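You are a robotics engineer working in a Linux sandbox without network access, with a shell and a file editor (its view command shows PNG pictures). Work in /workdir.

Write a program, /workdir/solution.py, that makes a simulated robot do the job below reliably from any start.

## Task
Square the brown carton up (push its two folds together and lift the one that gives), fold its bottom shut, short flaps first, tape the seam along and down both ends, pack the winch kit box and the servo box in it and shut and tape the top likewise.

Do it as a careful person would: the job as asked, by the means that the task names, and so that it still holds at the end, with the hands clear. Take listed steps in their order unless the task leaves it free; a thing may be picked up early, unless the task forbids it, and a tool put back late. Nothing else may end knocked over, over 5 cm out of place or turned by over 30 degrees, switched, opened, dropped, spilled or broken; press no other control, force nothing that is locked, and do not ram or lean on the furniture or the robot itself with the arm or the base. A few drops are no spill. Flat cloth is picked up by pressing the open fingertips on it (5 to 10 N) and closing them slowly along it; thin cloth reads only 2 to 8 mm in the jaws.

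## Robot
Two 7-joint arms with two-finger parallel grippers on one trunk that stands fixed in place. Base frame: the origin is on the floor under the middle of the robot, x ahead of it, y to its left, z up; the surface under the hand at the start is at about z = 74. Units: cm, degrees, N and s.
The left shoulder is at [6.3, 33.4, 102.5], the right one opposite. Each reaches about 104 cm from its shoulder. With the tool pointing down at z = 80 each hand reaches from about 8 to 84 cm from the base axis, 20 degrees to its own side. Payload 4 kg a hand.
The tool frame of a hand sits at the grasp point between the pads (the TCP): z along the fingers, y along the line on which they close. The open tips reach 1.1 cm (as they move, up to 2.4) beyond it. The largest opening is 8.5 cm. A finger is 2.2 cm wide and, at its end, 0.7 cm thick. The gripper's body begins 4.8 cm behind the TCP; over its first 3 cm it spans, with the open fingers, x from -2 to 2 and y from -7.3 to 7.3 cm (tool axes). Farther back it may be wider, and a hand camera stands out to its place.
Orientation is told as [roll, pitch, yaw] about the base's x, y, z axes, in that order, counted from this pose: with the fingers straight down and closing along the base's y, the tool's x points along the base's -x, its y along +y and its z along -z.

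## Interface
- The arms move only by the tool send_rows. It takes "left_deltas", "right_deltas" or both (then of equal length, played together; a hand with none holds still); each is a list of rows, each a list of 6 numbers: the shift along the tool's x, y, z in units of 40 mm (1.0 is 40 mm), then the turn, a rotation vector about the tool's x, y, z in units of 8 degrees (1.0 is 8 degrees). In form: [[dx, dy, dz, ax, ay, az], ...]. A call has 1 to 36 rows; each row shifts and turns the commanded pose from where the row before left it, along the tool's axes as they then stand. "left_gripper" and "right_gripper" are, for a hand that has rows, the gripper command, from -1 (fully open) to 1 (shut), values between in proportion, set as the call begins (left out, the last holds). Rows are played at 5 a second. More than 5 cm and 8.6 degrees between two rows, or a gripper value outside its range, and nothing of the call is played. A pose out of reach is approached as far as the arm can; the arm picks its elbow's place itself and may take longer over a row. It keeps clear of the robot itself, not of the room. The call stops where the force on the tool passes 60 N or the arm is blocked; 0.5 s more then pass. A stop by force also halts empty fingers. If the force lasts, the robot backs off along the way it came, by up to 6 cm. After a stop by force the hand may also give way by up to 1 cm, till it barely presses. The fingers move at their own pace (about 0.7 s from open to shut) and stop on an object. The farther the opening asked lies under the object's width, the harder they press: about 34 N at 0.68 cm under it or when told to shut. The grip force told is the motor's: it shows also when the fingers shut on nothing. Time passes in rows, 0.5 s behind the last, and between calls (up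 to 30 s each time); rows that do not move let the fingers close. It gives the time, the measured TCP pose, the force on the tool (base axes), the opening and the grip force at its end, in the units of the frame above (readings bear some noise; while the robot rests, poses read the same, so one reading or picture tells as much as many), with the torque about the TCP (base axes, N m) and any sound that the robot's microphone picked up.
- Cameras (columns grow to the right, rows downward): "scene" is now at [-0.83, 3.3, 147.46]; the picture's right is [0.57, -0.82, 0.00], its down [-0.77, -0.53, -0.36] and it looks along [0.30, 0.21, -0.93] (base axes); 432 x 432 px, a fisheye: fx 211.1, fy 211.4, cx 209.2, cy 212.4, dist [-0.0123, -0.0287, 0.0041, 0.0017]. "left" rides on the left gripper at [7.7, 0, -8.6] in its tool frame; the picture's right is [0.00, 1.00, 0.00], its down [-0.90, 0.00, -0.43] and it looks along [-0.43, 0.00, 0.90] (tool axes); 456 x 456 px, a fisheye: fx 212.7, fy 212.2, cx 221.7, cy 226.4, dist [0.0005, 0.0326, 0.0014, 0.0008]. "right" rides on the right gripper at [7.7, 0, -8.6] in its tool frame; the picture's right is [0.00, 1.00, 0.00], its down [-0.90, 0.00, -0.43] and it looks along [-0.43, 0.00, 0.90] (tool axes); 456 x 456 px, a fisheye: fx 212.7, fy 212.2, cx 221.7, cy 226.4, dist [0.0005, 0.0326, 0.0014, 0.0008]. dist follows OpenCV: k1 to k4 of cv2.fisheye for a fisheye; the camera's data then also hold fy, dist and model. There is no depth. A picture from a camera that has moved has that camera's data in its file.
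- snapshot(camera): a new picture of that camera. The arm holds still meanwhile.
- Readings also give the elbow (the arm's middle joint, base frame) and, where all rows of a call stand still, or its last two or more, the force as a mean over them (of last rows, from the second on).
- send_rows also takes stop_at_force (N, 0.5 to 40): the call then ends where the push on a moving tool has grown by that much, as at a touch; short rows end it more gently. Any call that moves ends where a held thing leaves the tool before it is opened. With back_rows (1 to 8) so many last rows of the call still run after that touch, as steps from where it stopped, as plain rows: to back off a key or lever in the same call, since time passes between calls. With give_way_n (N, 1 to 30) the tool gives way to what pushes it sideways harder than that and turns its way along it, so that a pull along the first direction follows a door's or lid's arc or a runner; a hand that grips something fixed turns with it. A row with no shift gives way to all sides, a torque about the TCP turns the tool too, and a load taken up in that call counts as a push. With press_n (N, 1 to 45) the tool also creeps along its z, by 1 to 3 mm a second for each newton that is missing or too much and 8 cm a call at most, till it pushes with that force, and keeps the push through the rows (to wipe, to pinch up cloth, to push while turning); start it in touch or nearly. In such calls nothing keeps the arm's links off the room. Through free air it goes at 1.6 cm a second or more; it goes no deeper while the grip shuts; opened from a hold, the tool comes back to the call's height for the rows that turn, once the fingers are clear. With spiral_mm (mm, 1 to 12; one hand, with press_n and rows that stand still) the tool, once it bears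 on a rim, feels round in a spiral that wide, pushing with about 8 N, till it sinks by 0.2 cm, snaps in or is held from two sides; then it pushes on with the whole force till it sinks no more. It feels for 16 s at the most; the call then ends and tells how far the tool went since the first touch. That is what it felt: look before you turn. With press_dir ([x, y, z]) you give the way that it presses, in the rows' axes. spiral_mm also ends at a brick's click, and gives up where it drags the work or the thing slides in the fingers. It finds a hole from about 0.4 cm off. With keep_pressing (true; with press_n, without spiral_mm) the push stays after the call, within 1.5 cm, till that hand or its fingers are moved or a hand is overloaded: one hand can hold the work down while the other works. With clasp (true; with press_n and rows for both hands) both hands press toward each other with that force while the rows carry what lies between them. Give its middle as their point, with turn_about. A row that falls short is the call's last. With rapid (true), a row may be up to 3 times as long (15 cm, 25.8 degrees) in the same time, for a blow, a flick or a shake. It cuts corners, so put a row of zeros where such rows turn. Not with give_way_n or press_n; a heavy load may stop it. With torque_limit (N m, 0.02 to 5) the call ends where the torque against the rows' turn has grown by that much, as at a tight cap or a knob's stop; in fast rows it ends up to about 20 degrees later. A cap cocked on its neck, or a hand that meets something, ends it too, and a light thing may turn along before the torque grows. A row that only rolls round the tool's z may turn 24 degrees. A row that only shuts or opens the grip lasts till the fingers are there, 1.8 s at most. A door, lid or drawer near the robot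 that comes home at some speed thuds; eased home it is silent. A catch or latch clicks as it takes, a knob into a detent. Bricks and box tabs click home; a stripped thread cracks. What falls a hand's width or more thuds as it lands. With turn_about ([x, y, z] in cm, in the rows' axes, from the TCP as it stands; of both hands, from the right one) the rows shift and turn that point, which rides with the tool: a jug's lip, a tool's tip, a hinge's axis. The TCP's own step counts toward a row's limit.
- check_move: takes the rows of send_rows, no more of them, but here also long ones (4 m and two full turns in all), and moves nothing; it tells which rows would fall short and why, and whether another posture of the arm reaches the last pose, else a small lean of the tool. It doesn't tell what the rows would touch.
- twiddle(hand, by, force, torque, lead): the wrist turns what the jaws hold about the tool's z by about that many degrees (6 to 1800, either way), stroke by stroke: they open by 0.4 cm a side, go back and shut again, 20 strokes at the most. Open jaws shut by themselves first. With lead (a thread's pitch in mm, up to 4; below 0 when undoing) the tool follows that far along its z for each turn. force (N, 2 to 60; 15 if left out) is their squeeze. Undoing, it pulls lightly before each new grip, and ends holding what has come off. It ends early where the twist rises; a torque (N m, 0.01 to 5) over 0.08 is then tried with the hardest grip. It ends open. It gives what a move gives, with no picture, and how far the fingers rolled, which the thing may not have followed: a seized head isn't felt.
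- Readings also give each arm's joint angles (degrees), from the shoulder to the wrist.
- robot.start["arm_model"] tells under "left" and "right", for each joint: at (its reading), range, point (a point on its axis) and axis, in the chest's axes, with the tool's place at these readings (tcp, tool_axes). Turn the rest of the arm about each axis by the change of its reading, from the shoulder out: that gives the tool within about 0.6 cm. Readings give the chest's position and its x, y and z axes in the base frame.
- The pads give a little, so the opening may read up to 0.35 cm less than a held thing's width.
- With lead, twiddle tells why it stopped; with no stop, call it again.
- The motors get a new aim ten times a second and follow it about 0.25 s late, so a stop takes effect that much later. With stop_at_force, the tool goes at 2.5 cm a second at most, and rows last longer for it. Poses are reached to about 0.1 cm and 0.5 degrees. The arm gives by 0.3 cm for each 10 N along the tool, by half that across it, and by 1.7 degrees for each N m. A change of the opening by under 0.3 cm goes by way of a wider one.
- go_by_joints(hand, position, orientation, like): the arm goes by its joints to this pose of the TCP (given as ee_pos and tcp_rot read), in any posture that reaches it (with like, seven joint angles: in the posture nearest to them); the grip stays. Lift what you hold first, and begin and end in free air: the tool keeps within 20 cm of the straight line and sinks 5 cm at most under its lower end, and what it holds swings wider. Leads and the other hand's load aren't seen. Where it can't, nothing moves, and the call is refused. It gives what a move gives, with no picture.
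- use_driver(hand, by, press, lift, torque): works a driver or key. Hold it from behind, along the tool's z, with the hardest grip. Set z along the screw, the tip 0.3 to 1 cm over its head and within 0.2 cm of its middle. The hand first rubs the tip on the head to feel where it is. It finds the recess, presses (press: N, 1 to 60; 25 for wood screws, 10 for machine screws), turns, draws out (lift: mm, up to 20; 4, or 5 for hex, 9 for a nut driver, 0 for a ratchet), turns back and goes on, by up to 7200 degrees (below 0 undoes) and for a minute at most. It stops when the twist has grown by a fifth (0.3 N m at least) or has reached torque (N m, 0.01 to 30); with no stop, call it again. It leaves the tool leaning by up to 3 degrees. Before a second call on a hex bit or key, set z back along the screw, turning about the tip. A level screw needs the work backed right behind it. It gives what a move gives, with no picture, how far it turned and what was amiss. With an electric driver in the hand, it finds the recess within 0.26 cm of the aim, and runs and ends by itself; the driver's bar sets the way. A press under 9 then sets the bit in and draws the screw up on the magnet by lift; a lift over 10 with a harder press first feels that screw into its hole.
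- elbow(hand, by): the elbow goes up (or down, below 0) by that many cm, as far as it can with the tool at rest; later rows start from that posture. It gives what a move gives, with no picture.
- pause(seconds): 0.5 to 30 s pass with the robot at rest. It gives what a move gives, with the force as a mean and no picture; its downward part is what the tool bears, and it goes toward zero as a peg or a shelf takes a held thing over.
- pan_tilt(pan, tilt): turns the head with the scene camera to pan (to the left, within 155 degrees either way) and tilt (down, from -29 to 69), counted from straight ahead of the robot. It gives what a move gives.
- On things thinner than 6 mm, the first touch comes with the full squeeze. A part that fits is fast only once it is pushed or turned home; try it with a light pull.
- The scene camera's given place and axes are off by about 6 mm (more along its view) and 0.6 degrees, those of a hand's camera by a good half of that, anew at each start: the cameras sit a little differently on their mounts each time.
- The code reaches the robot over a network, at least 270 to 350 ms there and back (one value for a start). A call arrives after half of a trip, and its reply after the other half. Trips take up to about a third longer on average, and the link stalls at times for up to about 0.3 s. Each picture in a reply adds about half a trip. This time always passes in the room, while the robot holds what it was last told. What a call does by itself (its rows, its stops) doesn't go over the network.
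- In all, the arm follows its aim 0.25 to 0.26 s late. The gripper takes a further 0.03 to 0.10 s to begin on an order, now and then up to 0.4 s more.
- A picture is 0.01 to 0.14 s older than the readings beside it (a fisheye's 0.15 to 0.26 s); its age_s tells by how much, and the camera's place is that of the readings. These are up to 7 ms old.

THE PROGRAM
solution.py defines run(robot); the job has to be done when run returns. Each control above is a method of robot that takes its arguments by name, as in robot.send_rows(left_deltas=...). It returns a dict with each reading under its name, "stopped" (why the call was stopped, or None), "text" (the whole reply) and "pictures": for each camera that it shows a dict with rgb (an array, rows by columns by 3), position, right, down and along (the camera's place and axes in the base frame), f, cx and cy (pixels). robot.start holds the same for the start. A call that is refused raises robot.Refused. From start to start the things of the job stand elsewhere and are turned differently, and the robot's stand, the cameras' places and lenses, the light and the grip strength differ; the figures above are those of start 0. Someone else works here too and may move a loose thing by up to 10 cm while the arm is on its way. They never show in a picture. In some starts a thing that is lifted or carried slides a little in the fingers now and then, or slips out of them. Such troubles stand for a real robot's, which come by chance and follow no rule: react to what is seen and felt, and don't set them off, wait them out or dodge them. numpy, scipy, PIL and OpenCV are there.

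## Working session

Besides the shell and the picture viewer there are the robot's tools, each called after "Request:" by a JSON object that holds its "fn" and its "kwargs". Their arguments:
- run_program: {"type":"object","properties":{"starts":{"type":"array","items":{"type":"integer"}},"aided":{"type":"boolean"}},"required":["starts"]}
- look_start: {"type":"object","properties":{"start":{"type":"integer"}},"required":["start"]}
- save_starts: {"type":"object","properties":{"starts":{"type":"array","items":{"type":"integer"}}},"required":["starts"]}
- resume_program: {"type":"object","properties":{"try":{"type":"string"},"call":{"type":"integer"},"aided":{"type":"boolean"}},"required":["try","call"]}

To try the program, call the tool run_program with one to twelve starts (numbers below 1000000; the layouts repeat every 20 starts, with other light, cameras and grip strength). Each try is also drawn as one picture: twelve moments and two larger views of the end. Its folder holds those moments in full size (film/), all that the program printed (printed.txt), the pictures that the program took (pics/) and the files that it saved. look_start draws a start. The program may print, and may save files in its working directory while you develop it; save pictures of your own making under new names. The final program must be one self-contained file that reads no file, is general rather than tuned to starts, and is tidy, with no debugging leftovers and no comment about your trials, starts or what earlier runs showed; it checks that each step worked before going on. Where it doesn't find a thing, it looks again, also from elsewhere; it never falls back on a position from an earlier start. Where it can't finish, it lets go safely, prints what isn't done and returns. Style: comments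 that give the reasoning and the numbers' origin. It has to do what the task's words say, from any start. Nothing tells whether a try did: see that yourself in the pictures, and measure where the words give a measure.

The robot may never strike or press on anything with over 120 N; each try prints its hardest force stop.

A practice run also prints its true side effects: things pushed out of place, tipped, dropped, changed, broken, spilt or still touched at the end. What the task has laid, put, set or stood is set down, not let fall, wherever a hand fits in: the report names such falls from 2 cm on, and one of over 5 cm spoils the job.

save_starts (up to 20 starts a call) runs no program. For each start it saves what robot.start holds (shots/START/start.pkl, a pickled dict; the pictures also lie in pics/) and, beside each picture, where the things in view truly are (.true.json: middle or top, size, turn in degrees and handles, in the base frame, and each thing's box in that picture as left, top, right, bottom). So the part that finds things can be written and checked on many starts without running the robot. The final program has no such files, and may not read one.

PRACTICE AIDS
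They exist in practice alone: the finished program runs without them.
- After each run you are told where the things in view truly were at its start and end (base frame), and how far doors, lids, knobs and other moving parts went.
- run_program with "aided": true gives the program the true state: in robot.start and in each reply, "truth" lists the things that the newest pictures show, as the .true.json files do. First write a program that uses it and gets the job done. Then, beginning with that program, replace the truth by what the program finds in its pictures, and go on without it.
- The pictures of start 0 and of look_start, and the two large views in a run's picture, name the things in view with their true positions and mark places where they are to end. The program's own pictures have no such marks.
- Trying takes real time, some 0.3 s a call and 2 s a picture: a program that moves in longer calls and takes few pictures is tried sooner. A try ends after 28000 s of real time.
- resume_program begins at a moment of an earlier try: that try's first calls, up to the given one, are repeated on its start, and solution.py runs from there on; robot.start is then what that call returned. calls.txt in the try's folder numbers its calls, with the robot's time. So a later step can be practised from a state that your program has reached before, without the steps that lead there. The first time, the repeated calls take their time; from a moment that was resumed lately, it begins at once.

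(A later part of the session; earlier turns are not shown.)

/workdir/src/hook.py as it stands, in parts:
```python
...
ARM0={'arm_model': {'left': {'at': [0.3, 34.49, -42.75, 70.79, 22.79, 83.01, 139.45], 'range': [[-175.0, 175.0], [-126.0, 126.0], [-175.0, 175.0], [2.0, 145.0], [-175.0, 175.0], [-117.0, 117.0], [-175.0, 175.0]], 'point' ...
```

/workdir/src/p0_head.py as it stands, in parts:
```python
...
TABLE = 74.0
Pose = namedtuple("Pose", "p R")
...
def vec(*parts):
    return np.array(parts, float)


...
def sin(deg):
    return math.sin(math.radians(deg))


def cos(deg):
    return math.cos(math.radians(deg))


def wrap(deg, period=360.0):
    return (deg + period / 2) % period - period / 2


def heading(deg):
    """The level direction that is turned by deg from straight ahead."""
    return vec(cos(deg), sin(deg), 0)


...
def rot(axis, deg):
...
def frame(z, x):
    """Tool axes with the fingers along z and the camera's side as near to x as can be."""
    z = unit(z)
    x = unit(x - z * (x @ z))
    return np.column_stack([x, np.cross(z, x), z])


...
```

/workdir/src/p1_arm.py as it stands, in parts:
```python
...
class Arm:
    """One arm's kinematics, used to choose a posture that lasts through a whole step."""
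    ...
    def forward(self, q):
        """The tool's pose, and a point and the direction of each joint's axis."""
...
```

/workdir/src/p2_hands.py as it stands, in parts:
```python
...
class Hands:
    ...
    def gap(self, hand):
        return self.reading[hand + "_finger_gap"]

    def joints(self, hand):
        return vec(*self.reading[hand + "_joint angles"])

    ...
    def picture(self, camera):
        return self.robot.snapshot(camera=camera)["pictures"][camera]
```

View /workdir/tmp/a.png

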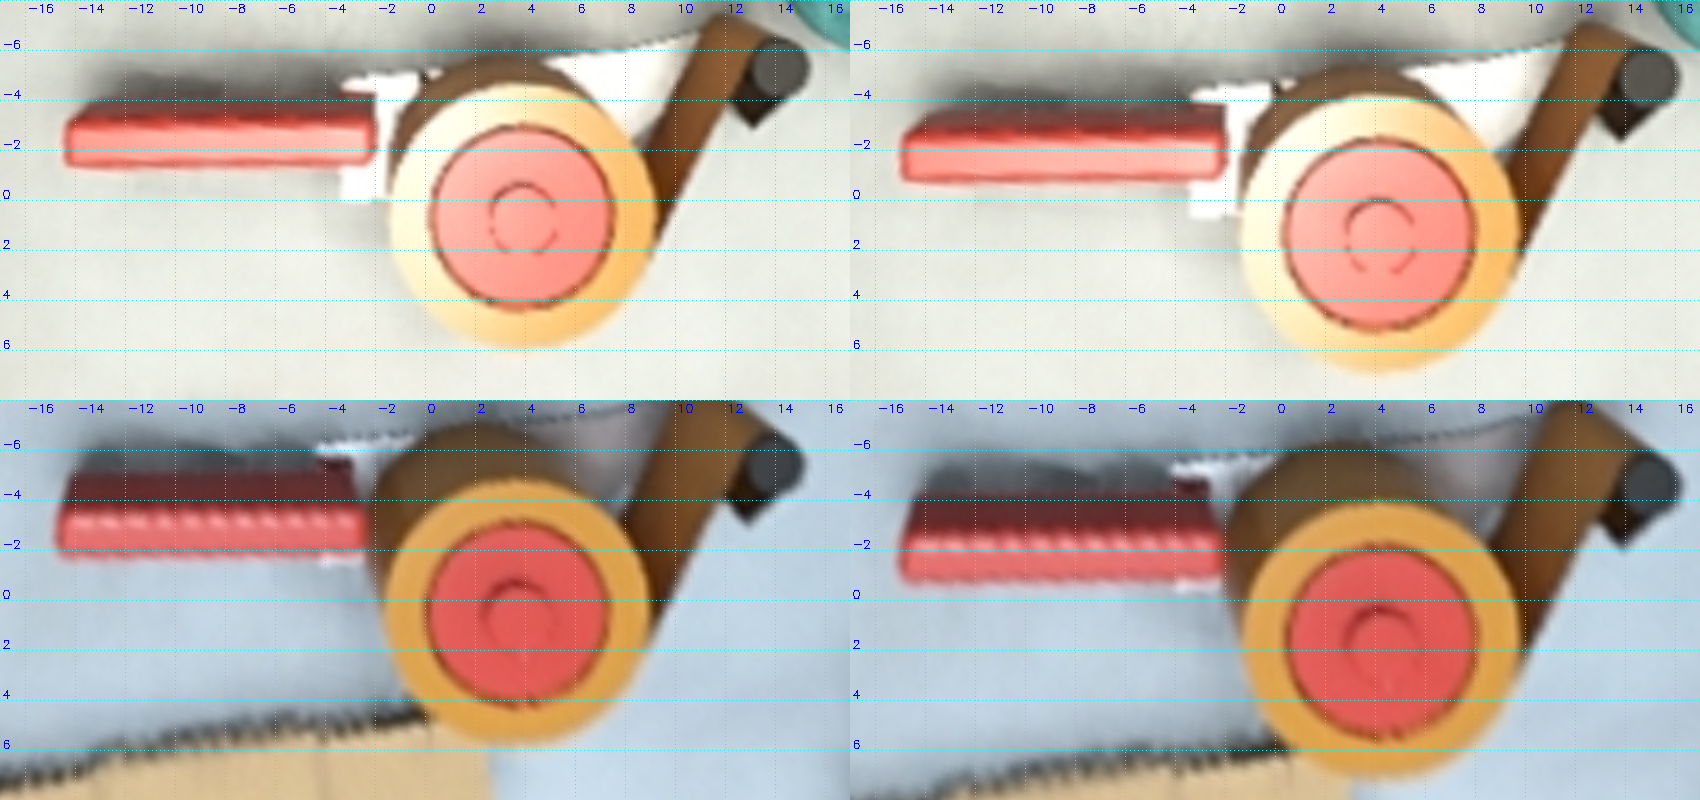

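```bash
cd /workdir; cat > src/p3_things.py <<'E'

# ---------------------------------------------------------------- the things

# Colour classes of a pixel. HIDDEN is the robot itself or outside the picture.
HIDDEN, PLAIN, BRIGHT, DARK, BROWN, RED, GREEN, BLUE, TEAL = range(9)


def evidence(votes):
    """What a pixel of each class says for a part being there; -1 unless votes names it."""
    table = np.full(9, -1.0, np.float32)
    for colour, vote in {HIDDEN: 0, **votes}.items():
        table[colour] = vote
    return table


def block(x, y, z):
    """The six faces of a block that spans these three ranges."""
    corners = np.array(list(itertools.product(x, y, z)), float)
    return list(corners[[[0, 1, 3, 2], [4, 5, 7, 6], [0, 1, 5, 4],
                         [2, 3, 7, 6], [0, 2, 6, 4], [1, 3, 7, 5]]])


class Place(namedtuple("Place", "x y yaw")):
    """Where a thing stands on the table, and the heading of its own x axis."""

    @property
    def along(self):
        return heading(self.yaw)

    @property
    def across(self):
        return heading(self.yaw + 90)

    def point(self, along=0.0, across=0.0, up=0.0):
        return vec(self.x, self.y, TABLE + up) + self.along * along + self.across * across

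    def turned_near(self, yaw):
        """The same place for a thing that looks alike after half a turn."""
        return self._replace(yaw=yaw + wrap(self.yaw - yaw, 180))

    def distance(self, other):
        return math.hypot(self.x - other.x, self.y - other.y)


# parts: (evidence, faces) pairs; a later part covers an earlier one. The faces are in the
# thing's own axes, with z from the table up. spot: the middle and the width of its largest
# patch of one colour, where a search sets out from. period: the turn that leaves it alike.
Shape = namedtuple("Shape", "name parts colour spot period")

# The carton, measured between the middles of its 0.35 cm card.
LENGTH, WIDTH, DEPTH, FLAP, CARD = 22.3, 15.35, 10.1, 7.5, 0.35
CARD_EVIDENCE = evidence({BROWN: 1, DARK: 0, RED: 0, GREEN: 0, BLUE: 0})
TUBE = DEPTH / 2 + FLAP               # half its length with the flaps straight out


def carton_shape(faces, height):
    return Shape("carton", [(CARD_EVIDENCE, faces)], BROWN, (vec(0, 0, height), 20), 180)


def flat_carton():
    """Its x axis runs from fold to fold."""
    half = (LENGTH + WIDTH) / 2 - CARD
    return carton_shape(block((-half, half), (-TUBE, TUBE), (0, 0.9)), 0.9)


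def lying_carton(corner=90.0):
    """A tube on a long wall, x across that wall; corner is its inner angle at the +x edge."""
    lean = vec(-cos(corner), 0, sin(corner)) * WIDTH
    low = [vec(s * LENGTH / 2, 0, CARD / 2) for s in (1, -1)]
    ring = [low[0], low[0] + lean, low[1] + lean, low[1]]
    return carton_shape([np.array([a - Y * TUBE, a + Y * TUBE, b + Y * TUBE, b - Y * TUBE])
                         for a, b in zip(ring, ring[1:] + ring[:1])], WIDTH / 2)


def rim_height(on_flaps):
    """Height over the table of the top of a standing carton's walls."""
    return DEPTH + (FLAP if on_flaps else CARD)


def standing_carton(on_flaps, short=0.0, long=0.0):
    """x along the seam; the upper flaps are folded inward by short and long degrees."""
    rim, faces = rim_height(on_flaps), []
    for out, half, side, fold in ((X, LENGTH / 2, Y * WIDTH / 2, short),
                                  (Y, WIDTH / 2, X * LENGTH / 2, long)):
        for sign in (1, -1):
            foot = sign * out * (half + CARD / 2)
            hinge = foot + Z * rim
            tip = hinge + FLAP * (Z * cos(fold) - sign * out * sin(fold))
            faces += [np.array([a - side, a + side, b + side, b - side])
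                      for a, b in ((foot, hinge), (hinge, tip))]
    return carton_shape(faces, rim / 2 + 2)


def box_shape(name, colour, length, width, height):
    """A coloured box; a white strip takes up a third of its top. Its gloss may glare."""
    body = block((-length / 2, length / 2), (-width / 2, width / 2), (0, height))
    strip = block((-length / 2, length / 2), (-width / 2, -width / 6), (height, height))[-1:]
    return Shape(name, [(evidence({colour: 1, DARK: 0.4, BRIGHT: 0, BROWN: -0.5, TEAL: 0}), body),
                        (evidence({BRIGHT: 0.5, PLAIN: -0.2, DARK: -0.5}), strip)],
                 colour, (vec(0, 0, height * 0.7), width), 360)


Box = namedtuple("Box", "length width height shape")
WINCH = Box(12.0, 5.5, 4.4, box_shape("winch kit box", GREEN, 12.0, 5.5, 4.4))
SERVO = Box(7.5, 5.0, 3.6, box_shape("servo box", BLUE, 7.5, 5.0, 3.6))

# The tape gun, lying on its side: x from the handle to the roller, measured from its middle.
HUB = vec(3.65, 0.9, 5.5)
GUN = Shape("tape gun",
            [(evidence({RED: 1, DARK: 0, BRIGHT: -0.3, BROWN: -0.3}),
              block((-15.35, -2.6), (-2.8, -0.6), (1.4, 4.4))),
             (evidence({RED: 1, DARK: 0, BRIGHT: -0.3}),
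              [np.array([HUB + 3.8 * heading(a) for a in range(0, 360, 20)])])],
            RED, (HUB, 7), 360)

E
cat > src/p4_vision.py <<'E'

# -------------------------------------------------------------------- vision

def colour_classes(rgb, table):
    """Classes by hue, saturation and brightness, all relative to the table's own colour."""
    hue, saturation, value = cv2.split(cv2.cvtColor(rgb / table.astype(np.float32),
                                                    cv2.COLOR_RGB2HSV))
    classes = np.full(hue.shape, PLAIN, np.uint8)
    classes[(value > 1.13) | (rgb.min(axis=2) > 250)] = BRIGHT
    classes[value < 0.42] = DARK
    # Card has a saturation of 0.43, so its edge lies at half of that; less where it glares.
    vivid = (saturation > np.where(rgb.max(axis=2) > 250, 0.13, 0.23)) & (value > 0.14)
    vivid &= (value > 0.42) | (saturation > 0.34)
    for colour, low, high in ((RED, 0, 17), (BROWN, 17, 68), (GREEN, 68, 162),
                              (TEAL, 162, 198), (BLUE, 198, 270), (RED, 335, 361)):
        classes[vivid & (hue >= low) & (hue < high)] = colour
    return classes


class View:
    """A fisheye picture, with the robot's own parts masked out."""

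    def __init__(self, camera, picture, balls):
        self.camera, self.rgb = camera, picture["rgb"]
        self.position = vec(*picture["position"])
        self.axes = np.array([picture[name] for name in ("right", "down", "along")], float)
        self.focal, self.centre = vec(picture["f"], picture["fy"]), vec(picture["cx"], picture["cy"])
        self.bend = np.r_[picture["dist"][::-1], 1.0]
        self.table = None
        self.clear = np.zeros(self.rgb.shape[:2], np.uint8)
        middle = self.rgb.shape[0] // 2
        cv2.circle(self.clear, (middle, middle), int(1.03 * middle), 1, -1)
        if camera != "scene":
            self.clear[self.own_fingers()] = 0
        for centre, radius in balls:
            way = centre - self.position
            distance = np.linalg.norm(way)
            if distance > 2.5 * radius and way @ self.axes[2] > 0.2 * distance:
                size = 1.15 * self.focal[0] * math.asin(radius / distance)
                cv2.circle(self.clear, tuple(map(int, self.project(centre))), int(size), 0, -1)

    def own_fingers(self):
        """The black fingers: the dark, colourless patch that rises from the lower edge."""
        smooth = cv2.blur(self.rgb, (3, 3)).astype(int)
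        height, width = smooth.shape[:2]
        base = smooth[-40:-10, width // 2 - 60:width // 2 + 60].max(axis=2)
        dark = (smooth.max(axis=2) < 35 + 2.2 * np.median(base)) & (np.ptp(smooth, axis=2) < 20)
        dark[:height // 2] = False
        _, labels = cv2.connectedComponents(dark.astype(np.uint8))
        fingers = dark & (labels == labels[-25, width // 2])
        return cv2.dilate(fingers.astype(np.uint8), np.ones((7, 7), np.uint8)) > 0

    def project(self, points):
        local = (points - self.position) @ self.axes.T
        off = np.hypot(local[..., 0], local[..., 1]) + 1e-9
        angle = np.arctan2(off, local[..., 2])
        angle = angle * np.where(angle < 1.3, np.polyval(self.bend, angle ** 2), 2)
        return self.centre + self.focal * local[..., :2] * (angle / off)[..., None]

    def sample(self, points):
        """Colours at a grid of points in the room, and which of them are in clear view."""
        pixels = self.project(points).astype(np.float32)
        return (cv2.remap(self.rgb, pixels, None, cv2.INTER_LINEAR),
                cv2.remap(self.clear, pixels, None, cv2.INTER_NEAREST) > 0)

    def classes(self, points):
        rgb, clear = self.sample(points)
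        return colour_classes(rgb, self.table) * clear

    def table_colour(self):
        """The usual colour of what is bright and nearly grey in the middle of the table."""
        rgb, clear = self.sample(level_grid((36, 66), (-55, 35), TABLE, 1.0))
        rgb = rgb[clear].astype(float)
        grey = rgb[(rgb.max(axis=1) > 80) & (np.ptp(rgb, axis=1) < 0.22 * rgb.max(axis=1))]
        return np.median(grey, axis=0) if len(grey) > 100 else vec(190, 190, 190)


def level_grid(xs, ys, z, step):
    x, y = np.meshgrid(np.arange(*xs, step), np.arange(*ys, step), indexing="ij")
    return np.dstack([x, y, np.full(x.shape, z)])


class Window:
    """The part of a view around a thing, redrawn as a pinhole picture so edges are straight."""

    SIZE = 280

    def __init__(self, view, shape, place):
        corners = np.vstack([face for _, faces in shape.parts for face in faces])
        middle = place.point(up=corners[:, 2].max() / 2)
        radius = np.linalg.norm(corners - Z * corners[:, 2].max() / 2, axis=1).max() + 5
        self.view, self.distance = view, np.linalg.norm(middle - view.position)
        self.axes = frame(middle - view.position, view.axes[0]).T
        half = math.tan(min(math.asin(min(radius / self.distance, 1)), 1.0))
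        self.focal = self.SIZE / 2 / half
        steps = (np.arange(self.SIZE) - self.SIZE / 2) / self.focal
        rays = np.dstack([*np.meshgrid(steps, steps), np.ones((self.SIZE, self.SIZE))])
        self.classes = view.classes(view.position + rays @ self.axes)
        # A blur of 0.25 cm lets views that disagree a little settle on their mean.
        blur = 0.25 * self.focal / self.distance
        self.votes = [cv2.GaussianBlur(votes[self.classes], (0, 0), blur)
                      for votes, _ in shape.parts]
        self.cell = (self.distance / self.focal) ** 2

    def outline(self, shape, pose):
        """Which part of the shape each pixel would show; 0 for none."""
        image = np.zeros((self.SIZE, self.SIZE), np.uint8)
        R, shift = self.axes @ pose.R, self.axes @ (pose.p - self.view.position)
        for number, (_, faces) in enumerate(shape.parts, 1):
            local = np.array(faces) @ R.T + shift
            pixels = self.SIZE / 2 + self.focal * local[..., :2] / np.maximum(local[..., 2:], 1)
            for face in np.rint(16 * pixels).astype(np.int32):
                cv2.fillConvexPoly(image, face, number, cv2.LINE_8, 4)
        return image

    def score(self, shape, pose):
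        """The evidence inside the outline, in square cm."""
        image = self.outline(shape, pose)
        return self.cell * sum(float(np.vdot(votes, (image == number).astype(np.float32)))
                               for number, votes in enumerate(self.votes, 1))

    def seen(self, shape, pose):
        """The area of the outline that is in clear view."""
        return self.cell * np.count_nonzero(self.outline(shape, pose) * self.classes)


def standing_at(place):
    return Pose(place.point(), rot(Z, place.yaw))


def climb(score, start, steps):
    """The values near start with the best score."""
    start, steps = vec(*start), vec(*steps)
    simplex = np.vstack([np.zeros(len(start)), np.eye(len(start))])
    best = minimize(lambda u: -score(start + u * steps), simplex[0], method="Nelder-Mead",
                    options={"initial_simplex": simplex, "xatol": 0.03, "fatol": 1e9, "maxfev": 260})
    return start + best.x * steps


class Sight:
    """Fits the outlines of known shapes to a few views of one moment."""

    def __init__(self, views):
        self.views = views

    def windows(self, shape, place):
        windows = [Window(view, shape, place) for view in self.views]
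        # A camera's mounting error grows with its distance, so near views count more.
        return [(window, 1 / (window.distance + 15) ** 2) for window in windows]

    @staticmethod
    def score(windows, shape, place):
        pose = standing_at(place)
        return sum(weight * window.score(shape, pose) for window, weight in windows)

    def fit(self, shape, guess, turns=(0,)):
        """The place near the guess, and the share of the outline that agrees (up to 1)."""
        def settle(place, steps):
            return Place(*climb(lambda v: self.score(windows, shape, Place(*v)), place, steps))

        windows = self.windows(shape, guess)
        spot = shape.spot[0]
        starts = [Place(*(guess.point(*spot) - rot(Z, guess.yaw + turn) @ spot)[:2], guess.yaw + turn)
                  for turn in turns]
        starts.sort(key=lambda place: -self.score(windows, shape, place))
        place = max((settle(start, (2, 2, 8)) for start in starts[:4]),
                    key=lambda place: self.score(windows, shape, place))
        if place.distance(guess) > 2:
            windows = self.windows(shape, place)
        place = settle(place, (0.6, 0.6, 2))
        seen = sum(weight * window.seen(shape, standing_at(place)) for window, weight in windows)
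        return place, self.score(windows, shape, place) / max(seen, 1e-9)

    def search(self, shape):
        """Fits the shape at the largest patch of its colour on the table."""
        spot, size = shape.spot
        grid = level_grid((16, 84), (-84, 48), TABLE + spot[2], 0.5)
        votes = sum(np.select([classes == shape.colour, classes == HIDDEN], [1.0, 0.0], -0.2)
                    for classes in (view.classes(grid) for view in self.views))
        density = cv2.GaussianBlur(votes, (0, 0), 0.7 * size)
        x, y, _ = grid[np.unravel_index(density.argmax(), density.shape)] - spot
        return self.fit(shape, Place(x, y, 0.0), range(0, shape.period, 15))

    def best_angle(self, shape_at, place, angles):
        """Of a family of shapes, the angle that fits best at this place."""
        windows = self.windows(shape_at(angles[0]), place)
        return max(angles, key=lambda angle: self.score(windows, shape_at(angle), place))

    def table_edge(self):
        """How far ahead the table begins: the floor before it is much darker than its top."""
        view = self.views[0]
        grid = level_grid((8, 48), (-30, 10), TABLE, 0.5)
        rgb, clear = view.sample(grid)
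        lit = ((rgb / view.table).max(axis=2) > 0.7) & clear
        share = lit.sum(axis=1) / np.maximum(clear.sum(axis=1), 1)
        return grid[np.flatnonzero(share < 0.5).max(initial=0), 0, 0]


def robot_balls(hands, camera):
    """Balls that cover the arms, save the camera's own hand."""
    balls = []
    for hand in BOTH:
        tool, points, _ = hands.arm[hand].forward(hands.joints(hand))
        chain = [points[1], points[3], points[5], tool.p - 12 * tool.R[:, 2]]
        if hand == camera:
            chain.pop()
        else:
            spread = 1 + hands.gap(hand) / 2
            balls += [(tool.p + tool.R @ offset, radius) for offset, radius in (
                (vec(7.7, 0, -9.5), 3.5), (vec(0, 3.5, -6), 4), (vec(0, -3.5, -6), 4),
                (vec(0, spread, -1.5), 2.6), (vec(0, -spread, -1.5), 2.6),
                (vec(0, spread - 0.5, 1), 1.8), (vec(0, 0.5 - spread, 1), 1.8))]
        balls += [(a + (b - a) * u, 5.3) for a, b in zip(chain, chain[1:])
                  for u in np.linspace(0, 1, 10)]
    return balls

E
cat > vt.py <<'E'
"""offline vision test helpers"""
import sys,pickle,glob,time,types
import numpy as np,cv2
from PIL import Image
src=''.join(open(f).read() for f in sorted(glob.glob('/workdir/src/p[0-9]*.py')))+open('/workdir/src/hook.py').read()
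exec(compile(src,'sol','exec'))
class FakeHands(Hands):
    def __init__(s,reading): s.reading=reading; s.arm={h:Arm(ARM0,h) for h in BOTH}
def load(files,tables=None):
    vs=[];T={}
    for f in files:
        d=pickle.load(open(f,'rb')); v=View(d['cam'],d['pic'],robot_balls(FakeHands(d['reading']),d['cam'])); v.table=tables[d['cam']] if tables else v.table_colour(); vs.append(v); T.update(d['truth'])
    return vs,T
PAL=np.array([[255,0,255],[128,128,128],[255,255,255],[30,30,30],[200,140,60],[255,0,0],[0,200,0],[0,0,255],[0,180,180]],np.uint8)
def cls(v): return PAL[colour_classes(v.rgb,v.table)*v.clear]
def draw(v,shape,place,im=None):
    im=v.rgb.copy() if im is None else im; P=standing_at(place)
    for _,faces in shape.parts:
        for f in faces:
            pts=np.vstack([np.linspace(a,b,8) for a,b in zip(f,np.roll(f,-1,0))])@P.R.T+P.p
            cv2.polylines(im,[np.rint(v.project(pts)*16).astype(np.int32)],True,(255,0,255),1,cv2.LINE_AA,4)
    return im
def sheet(ims,cols,out='/workdir/tmp/a.png',s=440):
    ims=[cv2.resize(i,(s,s),interpolation=cv2.INTER_AREA) for i in ims]
    while len(ims)%cols: ims.append(ims[0]*0)
    Image.fromarray(np.vstack([np.hstack(ims[i:i+cols]) for i in range(0,len(ims),cols)])).save(out)
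def flat_truth(T):
    t=T['brown carton inside']; yaw=t['yaw']; ef=heading(yaw+90); el=np.cross(Z,ef); c=vec(*t['top'])+ef*4.5-el*7.5
    return Place(c[0],c[1],yaw)
def tp(t): return Place(*t['centre'][:2],t['yaw'])
def err(p,t,per=360): return f"{p.x-t.x:5.2f} {p.y-t.y:5.2f} {wrap(p.yaw-t.yaw,per):5.1f}"
E
cat > tmp/t1.py <<'E'
exec(open('/workdir/vt.py').read())
ims=[]
for d in sorted(glob.glob('runs/047_*')):
    vs,T=load(sorted(glob.glob(d+'/v*survey*')))
    s=d[9:].ljust(8); S=Sight(vs); t0=time.time()
    for sh,tr,per in ((flat_carton(),flat_truth(T),180),(GUN,tp(T['red tape gun']),360),(WINCH.shape,tp(T['winch kit box']),180),(SERVO.shape,tp(T['servo box']),180)):
        p,q=S.search(sh); s+=f"| {err(p,tr,per)} q{q:.2f} "
    print(s,S.table_edge(),f'{time.time()-t0:.1f}s')
    if d[-2:] in('10','18','t0'): ims+=[cls(v) for v in vs]
sheet(ims,3)
E
python3 tmp/t1.py
```

```text
start0  |  0.28  0.17   0.7 q0.92 |  0.20 -0.09  -0.1 q0.77 |  1.76  1.47   2.8 q0.20 |  1.58  1.51  -1.1 q0.20  34.0 2.2s
start1  | -0.32  0.20  -0.4 q0.90 | -0.16  0.23   0.2 q0.74 |  0.23  0.17  -5.0 q0.06 |  0.17  0.20  -1.4 q0.46  30.0 2.2s
start10 |  0.36 -0.06  -0.5 q0.89 |  0.38 -0.08   0.1 q0.74 |  1.60  2.41  -8.2 q-0.37 |  0.35 -0.67   7.0 q-0.04  20.5 1.9s
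start13 |  0.37  0.30   1.4 q0.90 |  0.82 -0.19   0.0 q0.74 |  0.68  0.64  -3.5 q0.13 | -0.04  0.05   3.4 q0.45  30.0 1.6s
start15 |  0.68 -0.10  -0.2 q0.92 |  0.40 -0.01  -0.3 q0.72 | -0.54 -0.35  -4.0 q0.10 |  0.62 -0.09  -0.3 q0.33  24.5 1.3s
start18 |  0.25  0.07  -0.2 q0.41 | -6.09 -1.54 175.2 q0.01 |  2.18  1.48   8.2 q-0.06 |  1.58  2.14  -1.8 q0.09  19.5 1.4s
start3  | -0.21  0.26  -1.3 q0.91 | -0.41  0.62   0.8 q0.68 | -0.09  0.20   1.0 q0.12 |  0.44 -1.13  -1.5 q0.28  34.5 2.0s
start6  |  0.09  0.01   1.1 q0.78 |  0.02 -0.40  -0.4 q0.69 |  0.10  0.44  -1.6 q0.06 | -0.26  0.30  -0.6 q0.21  29.0 2.1s
```

View /workdir/tmp/a.png

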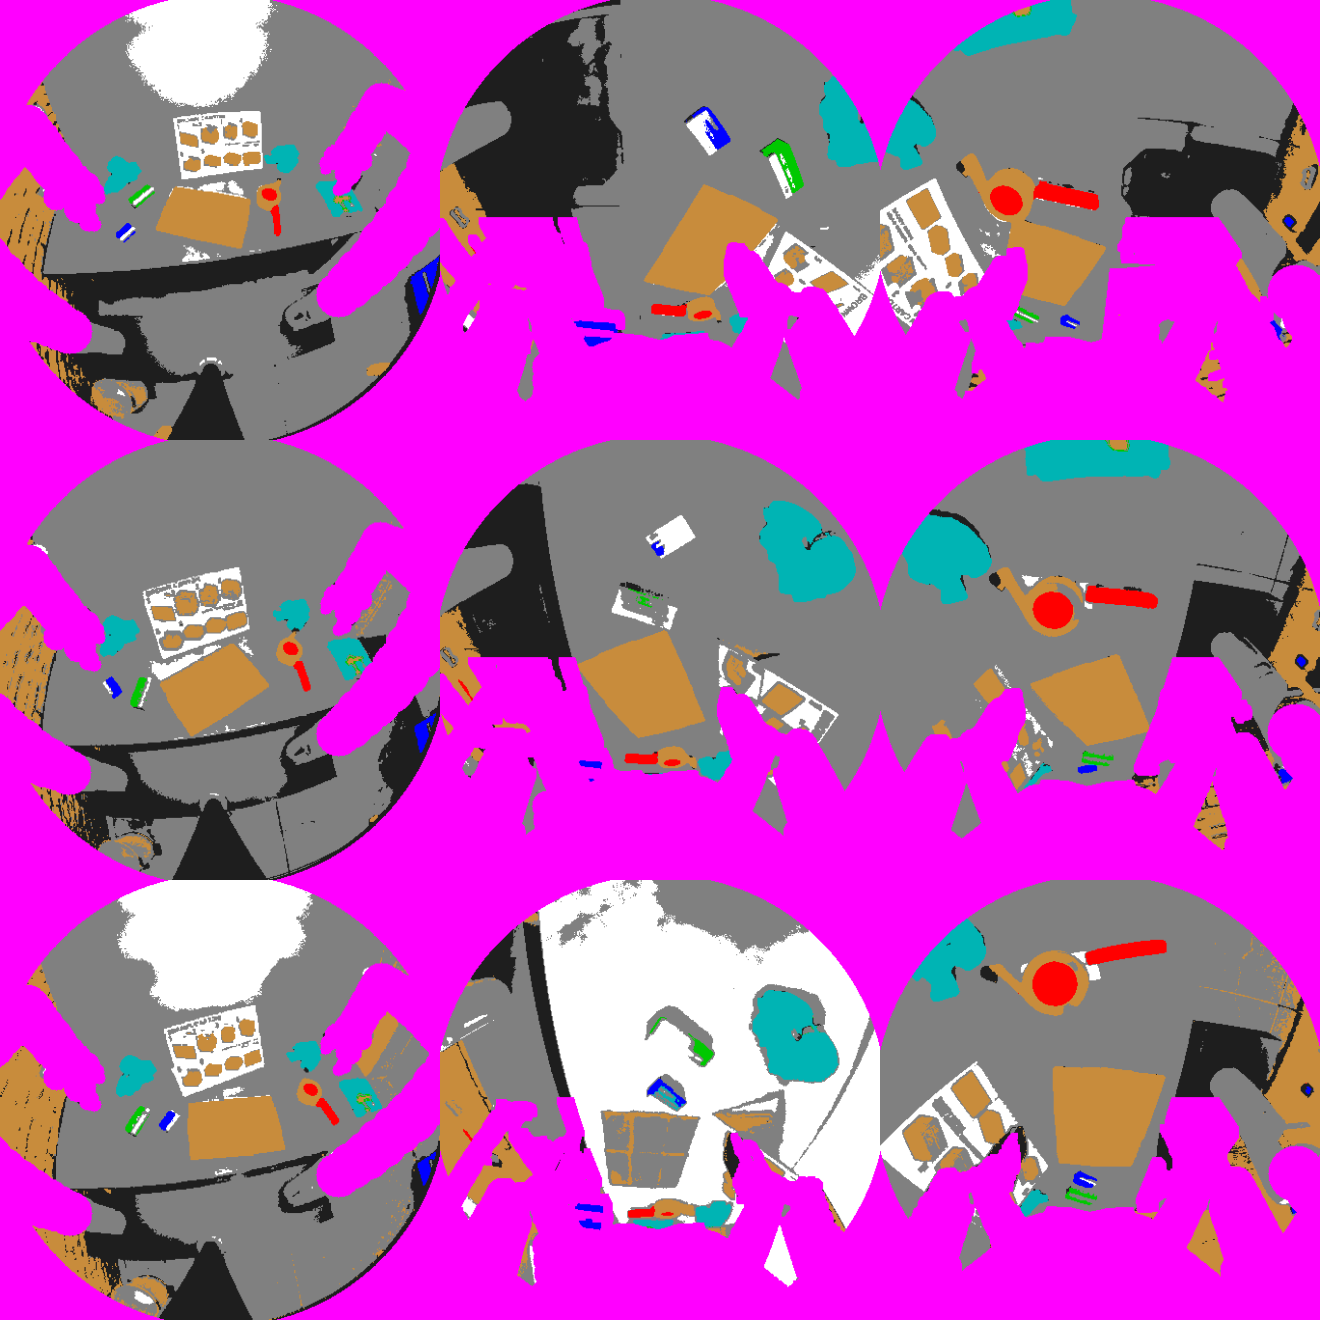

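```bash
cd /workdir; cat > tmp/t2.py <<'E'
exec(open('/workdir/vt.py').read())
for d in sorted(glob.glob('runs/047_*')):
    vs,T=load(sorted(glob.glob(d+'/v*survey*'))); f=flat_truth(T); s=d[9:].ljust(8)
    for v in vs:
        g=np.array([[f.point(a,b,.9) for a in np.arange(-16,16,.5)] for b in np.arange(-10,10,.5)])
        rgb,cl=v.sample(g); h=cv2.cvtColor(rgb/v.table.astype(np.float32),cv2.COLOR_RGB2HSV)[cl]
        rgb,cl=v.sample(level_grid((36,56),(-55,35),74,.5)); t=cv2.cvtColor(rgb/v.table.astype(np.float32),cv2.COLOR_RGB2HSV)[cl]; t=t[(t[:,1]<.12)&(t[:,2]>.6)]
        s+=f"| {v.table.astype(int)} c h{np.percentile(h[:,0],[3,97]).astype(int)} s{np.percentile(h[:,1],[3,50]).round(2)} t s{np.percentile(t[:,1],95):.2f} v{np.percentile(t[:,2],[5,95]).round(2)}"
    print(s)
E
python3 tmp/t2.py
```

```text
start0  | [147 158 161] c h[30 32] s[0.41 0.43] t s0.04 v[0.88 1.11]| [176 190 197] c h[30 32] s[0.39 0.41] t s0.04 v[0.87 1.11]| [182 199 211] c h[30 32] s[0.39 0.4 ] t s0.03 v[0.84 1.08]
start1  | [178 176 171] c h[31 32] s[0.41 0.43] t s0.06 v[0.81 1.09]| [206 216 215] c h[30 33] s[0.4  0.41] t s0.05 v[0.78 1.12]| [188 188 183] c h[31 35] s[0.38 0.4 ] t s0.05 v[0.77 1.07]
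start10 | [237 240 235] c h[34 42] s[0.32 0.35] t s0.07 v[0.86 1.09]| [213 214 206] c h[34 40] s[0.32 0.35] t s0.06 v[0.82 1.12]| [236 237 226] c h[35 42] s[0.29 0.33] t s0.08 v[0.78 1.08]
start13 | [180 181 179] c h[30 32] s[0.4  0.42] t s0.05 v[0.87 1.1 ]| [207 212 211] c h[31 34] s[0.38 0.4 ] t s0.04 v[0.81 1.08]| [201 206 206] c h[31 34] s[0.38 0.4 ] t s0.05 v[0.8  1.06]
start15 | [169 178 188] c h[30 32] s[0.41 0.42] t s0.05 v[0.86 1.1 ]| [202 211 222] c h[30 33] s[0.38 0.4 ] t s0.05 v[0.88 1.07]| [184 193 201] c h[29 31] s[0.4  0.42] t s0.04 v[0.86 1.1 ]
start18 | [191 189 177] c h[31 32] s[0.41 0.42] t s0.07 v[0.85 1.13]| [255 255 254] c h[57 62] s[0.07 0.11] t s0.11 v[1. 1.]| [234 227 213] c h[33 38] s[0.33 0.36] t s0.09 v[0.82 1.09]
start3  | [161 163 167] c h[29 31] s[0.4  0.42] t s0.05 v[0.84 1.13]| [218 228 238] c h[31 36] s[0.35 0.38] t s0.08 v[0.86 1.09]| [172 183 193] c h[30 33] s[0.38 0.4 ] t s0.08 v[0.81 1.11]
start6  | [220 229 237] c h[32 37] s[0.34 0.37] t s0.06 v[0.82 1.1 ]| [255 255 254] c h[54 61] s[0.1  0.15] t s0.11 v[0.94 1.  ]| [232 230 228] c h[33 45] s[0.31 0.35] t s0.07 v[0.81 1.1 ]
```

```bash
cd /workdir; python3 - <<'E'
s=open('src/p4_vision.py').read()
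a=s.index("    classes = np.full(hue.shape"); b=s.index("class View")
s=s[:a]+'''    classes = np.select([value < 0.42, value < 0.72, value < 1.13], [DARK, SHADE, PLAIN], BRIGHT)
    burnt = rgb[..., :2].min(axis=2) > 250
    classes[burnt] = BRIGHT
    # The table's saturation stays under 0.1. Card has 0.42, so its edge lies at half of
    # that, but it pales where the picture is burnt out. In the dark, noise looks like colour.
    floor = np.where(value < 0.42, 0.3, 0.14) + (value < 0.14)
    card = np.where(burnt, 0.09, floor + 0.07)
    for colour, low, high, least in ((RED, -25, 17, floor), (BROWN, 17, 68, card),
                                     (GREEN, 68, 162, floor), (TEAL, 162, 192, floor),
                                     (BLUE, 192, 270, floor)):
        classes[(saturation > least) & ((hue - low) % 360 < high - low)] = colour
    return classes.astype(np.uint8)


'''+s[b:]
s=s.replace('''        # A camera's mounting error grows with its distance, so near views count more.
        return [(window, 1 / (window.distance + 15) ** 2) for window in windows]''','''        return [(window, window.trust(shape)) for window in windows]''')
s=s.replace('''    def outline(self''','''    def trust(self, shape):
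        """A mounting error grows with the distance; gloss glares when seen from straight above."""
        slant = math.degrees(math.acos(-self.axes[2, 2]))
        glare = np.interp(slant, [20, 33], [0.03, 1]) if shape.glossy else 1
        return glare * (0.4 if self.view.table.min() > 250 else 1) / (self.distance + 15) ** 2

    def outline(self''')
s=s.replace("        place = max((settle(start, (2, 2, 8)) for start in starts[:4]),","        place = max((settle(start, (2, 2, 8)) for start in starts[:6]),")
open('src/p4_vision.py','w').write(s)
s=open('src/p3_things.py').read()
s=s.replace("HIDDEN, PLAIN, BRIGHT, DARK, BROWN, RED, GREEN, BLUE, TEAL = range(9)","HIDDEN, PLAIN, BRIGHT, SHADE, DARK, BROWN, RED, GREEN, BLUE, TEAL = range(10)").replace("np.full(9,","np.full(10,")
s=s.replace('"name parts colour spot period")','"name parts colour spot period glossy")')
s=s.replace("(vec(0, 0, height), 20), 180)","(vec(0, 0, height), 20), 180, False)")
s=s.replace("{BROWN: 1, DARK: 0, RED","{BROWN: 1, DARK: 0, BRIGHT: -0.6, RED")
s=s.replace("{colour: 1, DARK: 0.4, BRIGHT: 0, BROWN: -0.5, TEAL: 0}","{colour: 1, DARK: 0.5, SHADE: 0, BRIGHT: -0.1, TEAL: 0}")
s=s.replace("{BRIGHT: 0.5, PLAIN: -0.2, DARK: -0.5}","{BRIGHT: 0.5, PLAIN: -0.1, SHADE: -0.5}")
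s=s.replace("width), 360)","width), 360, True)").replace("(HUB, 7), 360)","(HUB, 7), 360, False)")
s=s.replace("{RED: 1, DARK: 0, BRIGHT: -0.3, BROWN: -0.3}","{RED: 1, DARK: 0, BRIGHT: -0.5, BROWN: -0.5}")
open('src/p3_things.py','w').write(s)
s=open('vt.py').read()
s=s.replace("[255,255,255],[30,30,30]","[255,255,255],[80,80,80],[30,30,30]")
open('vt.py','w').write(s)
E
cat > tmp/t1.py <<'E'
exec(open('/workdir/vt.py').read())
ims=[];i2=[]
for d in sorted(glob.glob('runs/047_*')):
    vs,T=load(sorted(glob.glob(d+'/v*survey*')))
    s=d[9:].ljust(8); S=Sight(vs); t0=time.time()
    for sh,tr,per in ((flat_carton(),flat_truth(T),180),(GUN,tp(T['red tape gun']),360),(WINCH.shape,tp(T['winch kit box']),180),(SERVO.shape,tp(T['servo box']),180)):
        p,q=S.search(sh); s+=f"| {err(p,tr,per)} q{q:.2f} "
        if sh.glossy:
            for v in vs[:2]:
                w=Window(v,sh,p); im=PAL[w.classes].copy(); o=w.outline(sh,standing_at(p)); im[cv2.Canny(o*100,50,50)>0]=(255,255,0); ims.append(im)
    print(s,S.table_edge(),f'{time.time()-t0:.1f}s')
sheet(ims,8,s=200)
E
python3 tmp/t1.py
```

```text
start0  |  0.27  0.16   0.6 q0.93 |  0.31 -0.14  -0.4 q0.82 |  0.18  0.28   1.2 q0.44 |  1.76  1.67  -1.3 q0.40  34.0 3.0s
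start1  | -0.34  0.21  -0.5 q0.91 | -0.17  0.14  -0.0 q0.79 |  0.83  0.69   0.3 q0.55 |  0.07  0.21  -0.9 q0.55  30.0 1.8s
start10 |  0.27 -0.07  -0.4 q0.89 |  0.34 -0.15  -0.5 q0.79 |  0.76  0.10  -0.9 q0.33 |  1.10  0.10  -0.9 q0.43  20.5 2.0s
start13 |  0.42  0.32   1.5 q0.91 |  0.81 -0.20   0.1 q0.80 |  1.09  0.73   0.9 q0.40 | -0.07  0.18   2.2 q0.56  30.0 2.3s
start15 |  0.65 -0.14   0.2 q0.92 |  0.40 -0.01  -0.3 q0.77 | -0.53 -0.28  -2.5 q0.42 |  0.69 -0.10  -0.3 q0.47  24.5 2.8s
start18 |  0.18  0.17   0.2 q0.83 | -2.53 -0.91 174.3 q-0.03 |  1.00  1.92  -0.6 q0.26 |  1.58  2.17  -1.7 q0.28  19.5 3.3s
start3  | -0.21  0.25  -1.2 q0.92 | -0.40  0.59   0.7 q0.73 | -0.08  0.19   1.4 q0.40 | -0.21  0.62  -0.0 q0.57  34.5 2.3s
start6  |  0.12  0.02   0.7 q0.90 |  0.00 -0.41  -0.3 q0.73 |  0.15  0.61  -1.3 q0.44 |  0.16  1.03  -1.8 q0.34  29.0 2.1s
```

View /workdir/tmp/a.png

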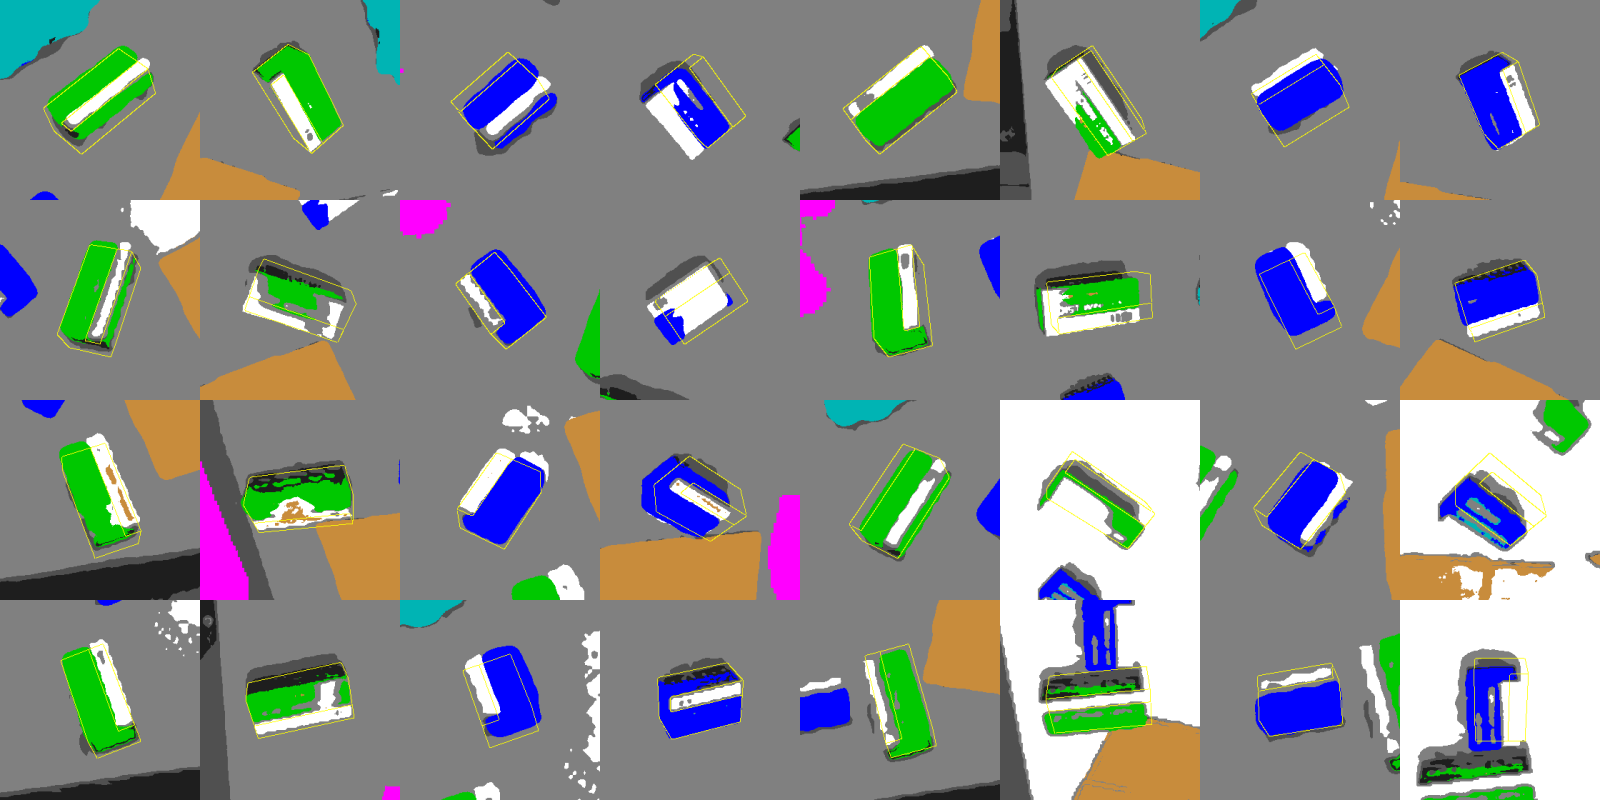

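```bash
cd /workdir; python3 - <<'E'
s=open('src/p4_vision.py').read()
a=s.index("    def fit(self"); b=s.index("    def best_angle")
s=s[:a]+'''    def fit(self, shape, guess, turns=(0,)):
        """The place near the guess, and the share of the outline that agrees (up to 1)."""
        def score(place):
            return self.score(windows, shape, Place(*place))

        windows = self.windows(shape, guess)
        starts = [guess._replace(yaw=guess.yaw + turn) for turn in turns]
        place = Place(*max((climb(score, start, (2.5, 2.5, 12), 0.1) for start in starts), key=score))
        if place.distance(guess) > 2:
            windows = self.windows(shape, place)
        place = Place(*climb(score, place, (0.6, 0.6, 2), 0.03))
        seen = sum(weight * window.seen(shape, standing_at(place)) for window, weight in windows)
        return place, score(place) / max(seen, 1e-9)

    def search(self, shape):
        """Fits the shape, turned every way, at the largest patch of its colour on the table."""
        height, size = shape.patch
        grid = level_grid((16, 84), (-84, 48), TABLE + height, 0.5)
        votes = 0.0
        for view in self.views:
            classes = view.classes(grid)
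            near = 1 / (np.linalg.norm(grid - view.position, axis=2) + 40) ** 2
            votes += near * np.select([classes == shape.colour, classes == HIDDEN], [1, 0], -0.2)
        density = cv2.GaussianBlur(votes, (0, 0), 0.7 * size)
        x, y, _ = grid[np.unravel_index(density.argmax(), density.shape)]
        return self.fit(shape, Place(x, y, 0.0), range(0, shape.period, 30))

'''+s[b:]
s=s.replace("def climb(score, start, steps):","def climb(score, start, steps, fineness):").replace('"xatol": 0.03, "fatol": 1e9, "maxfev": 260}','"xatol": fineness, "fatol": math.inf}')
s=s.replace("axis=1).max() + 5","axis=1).max() + 6")
open('src/p4_vision.py','w').write(s)
s=open('src/p3_things.py').read()
s=s.replace("colour spot period","colour patch period").replace("(vec(0, 0, height), 20)","(height, 20)").replace("(vec(0, 0, height * 0.7), width)","(0.7 * height, width)").replace("(HUB, 7)","(4.5, 16)")
s=s.replace("spot: the middle and the width of its largest\n# patch of one colour, where a search sets out from.","patch: the height and the width of its\n# colour's patch, where a search sets out from.")
open('src/p3_things.py','w').write(s)
E
python3 tmp/t1.py
```

```text
start0  |  0.25  0.18   0.2 q0.93 |  0.17 -0.10  -0.4 q0.81 |  0.13  0.36   1.4 q0.44 |  0.61  0.29  -2.1 q0.53  34.0 4.3s
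start1  | -0.20  0.34  -0.5 q0.91 | -0.14  0.22   0.2 q0.78 |  0.78  0.85  -0.1 q0.55 |  0.06  0.24  -0.9 q0.54  30.0 3.3s
start10 |  0.13 -0.06  -0.1 q0.89 |  0.36 -0.12  -0.2 q0.79 |  0.74  0.10  -0.4 q0.31 |  1.09  0.14  -1.2 q0.43  20.5 3.0s
start13 |  0.40  0.36   1.4 q0.91 |  0.81 -0.18   0.2 q0.80 |  1.06  0.73   0.4 q0.40 | -0.08  0.19   2.0 q0.55  30.0 3.7s
start15 |  0.65 -0.17   0.1 q0.92 |  0.42 -0.02  -0.4 q0.77 | -0.54 -0.33  -2.5 q0.41 |  0.55 -0.05   0.1 q0.47  24.5 3.3s
start18 |  0.18  0.16   0.2 q0.83 |  0.24  0.06   0.4 q0.70 |  0.19  0.68  -0.3 q0.26 |  1.57  2.21  -0.2 q0.28  19.5 4.1s
start3  | -0.15  0.20  -1.5 q0.92 | -0.34  0.61   0.6 q0.73 | -0.11  0.16   1.4 q0.39 | -0.19  0.62  -0.8 q0.57  34.5 3.6s
start6  |  0.04 -0.02   0.9 q0.90 |  0.08 -0.38  -0.3 q0.72 |  0.24  0.61  -1.0 q0.44 |  0.14  1.05  -2.0 q0.34  29.0 4.3s
```

```bash
cd /workdir; cat > tmp/t3.py <<'E'
exec(open('/workdir/vt.py').read())
ims=[]
for n,c in ((0,'left'),(3,'right'),(6,'left'),(11,'right'),(13,'left'),(15,'right')):
    st=pickle.load(open(f'shots/{n}/start.pkl','rb')); H=FakeHands(st); v=View(c,st['pictures'][c],[]); P=H.pose(c)
    im=cv2.resize((255*(v.rgb/255)**.6).astype(np.uint8),None,fx=3,fy=3,interpolation=cv2.INTER_CUBIC)
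    for s in (1,-1):
        for f in block((-1.1,1.1),(s*4.25,s*4.95),(-2.65,1.1)):
            cv2.polylines(im,[np.rint((v.project(f@P.R.T+P.p)*3+1)*16).astype(np.int32)],True,(255,0,255),1,cv2.LINE_AA,4)
    ims.append(im[690:1010,270:1070]); print(np.round(P.R.T@(v.position-P.p),2),H.gap(c))
Image.fromarray(np.vstack([np.hstack(ims[i:i+2]) for i in (0,2,4)])).save('tmp/a.png')
E
python3 tmp/t3.py
```

```text
[ 7.68 -0.05 -8.63] 8.52
[ 7.65  0.06 -8.65] 8.53
[ 7.63 -0.09 -8.64] 8.51
[ 7.75 -0.04 -8.66] 8.54
[ 7.76  0.   -8.63] 8.52
[ 7.58  0.02 -8.63] 8.51
```

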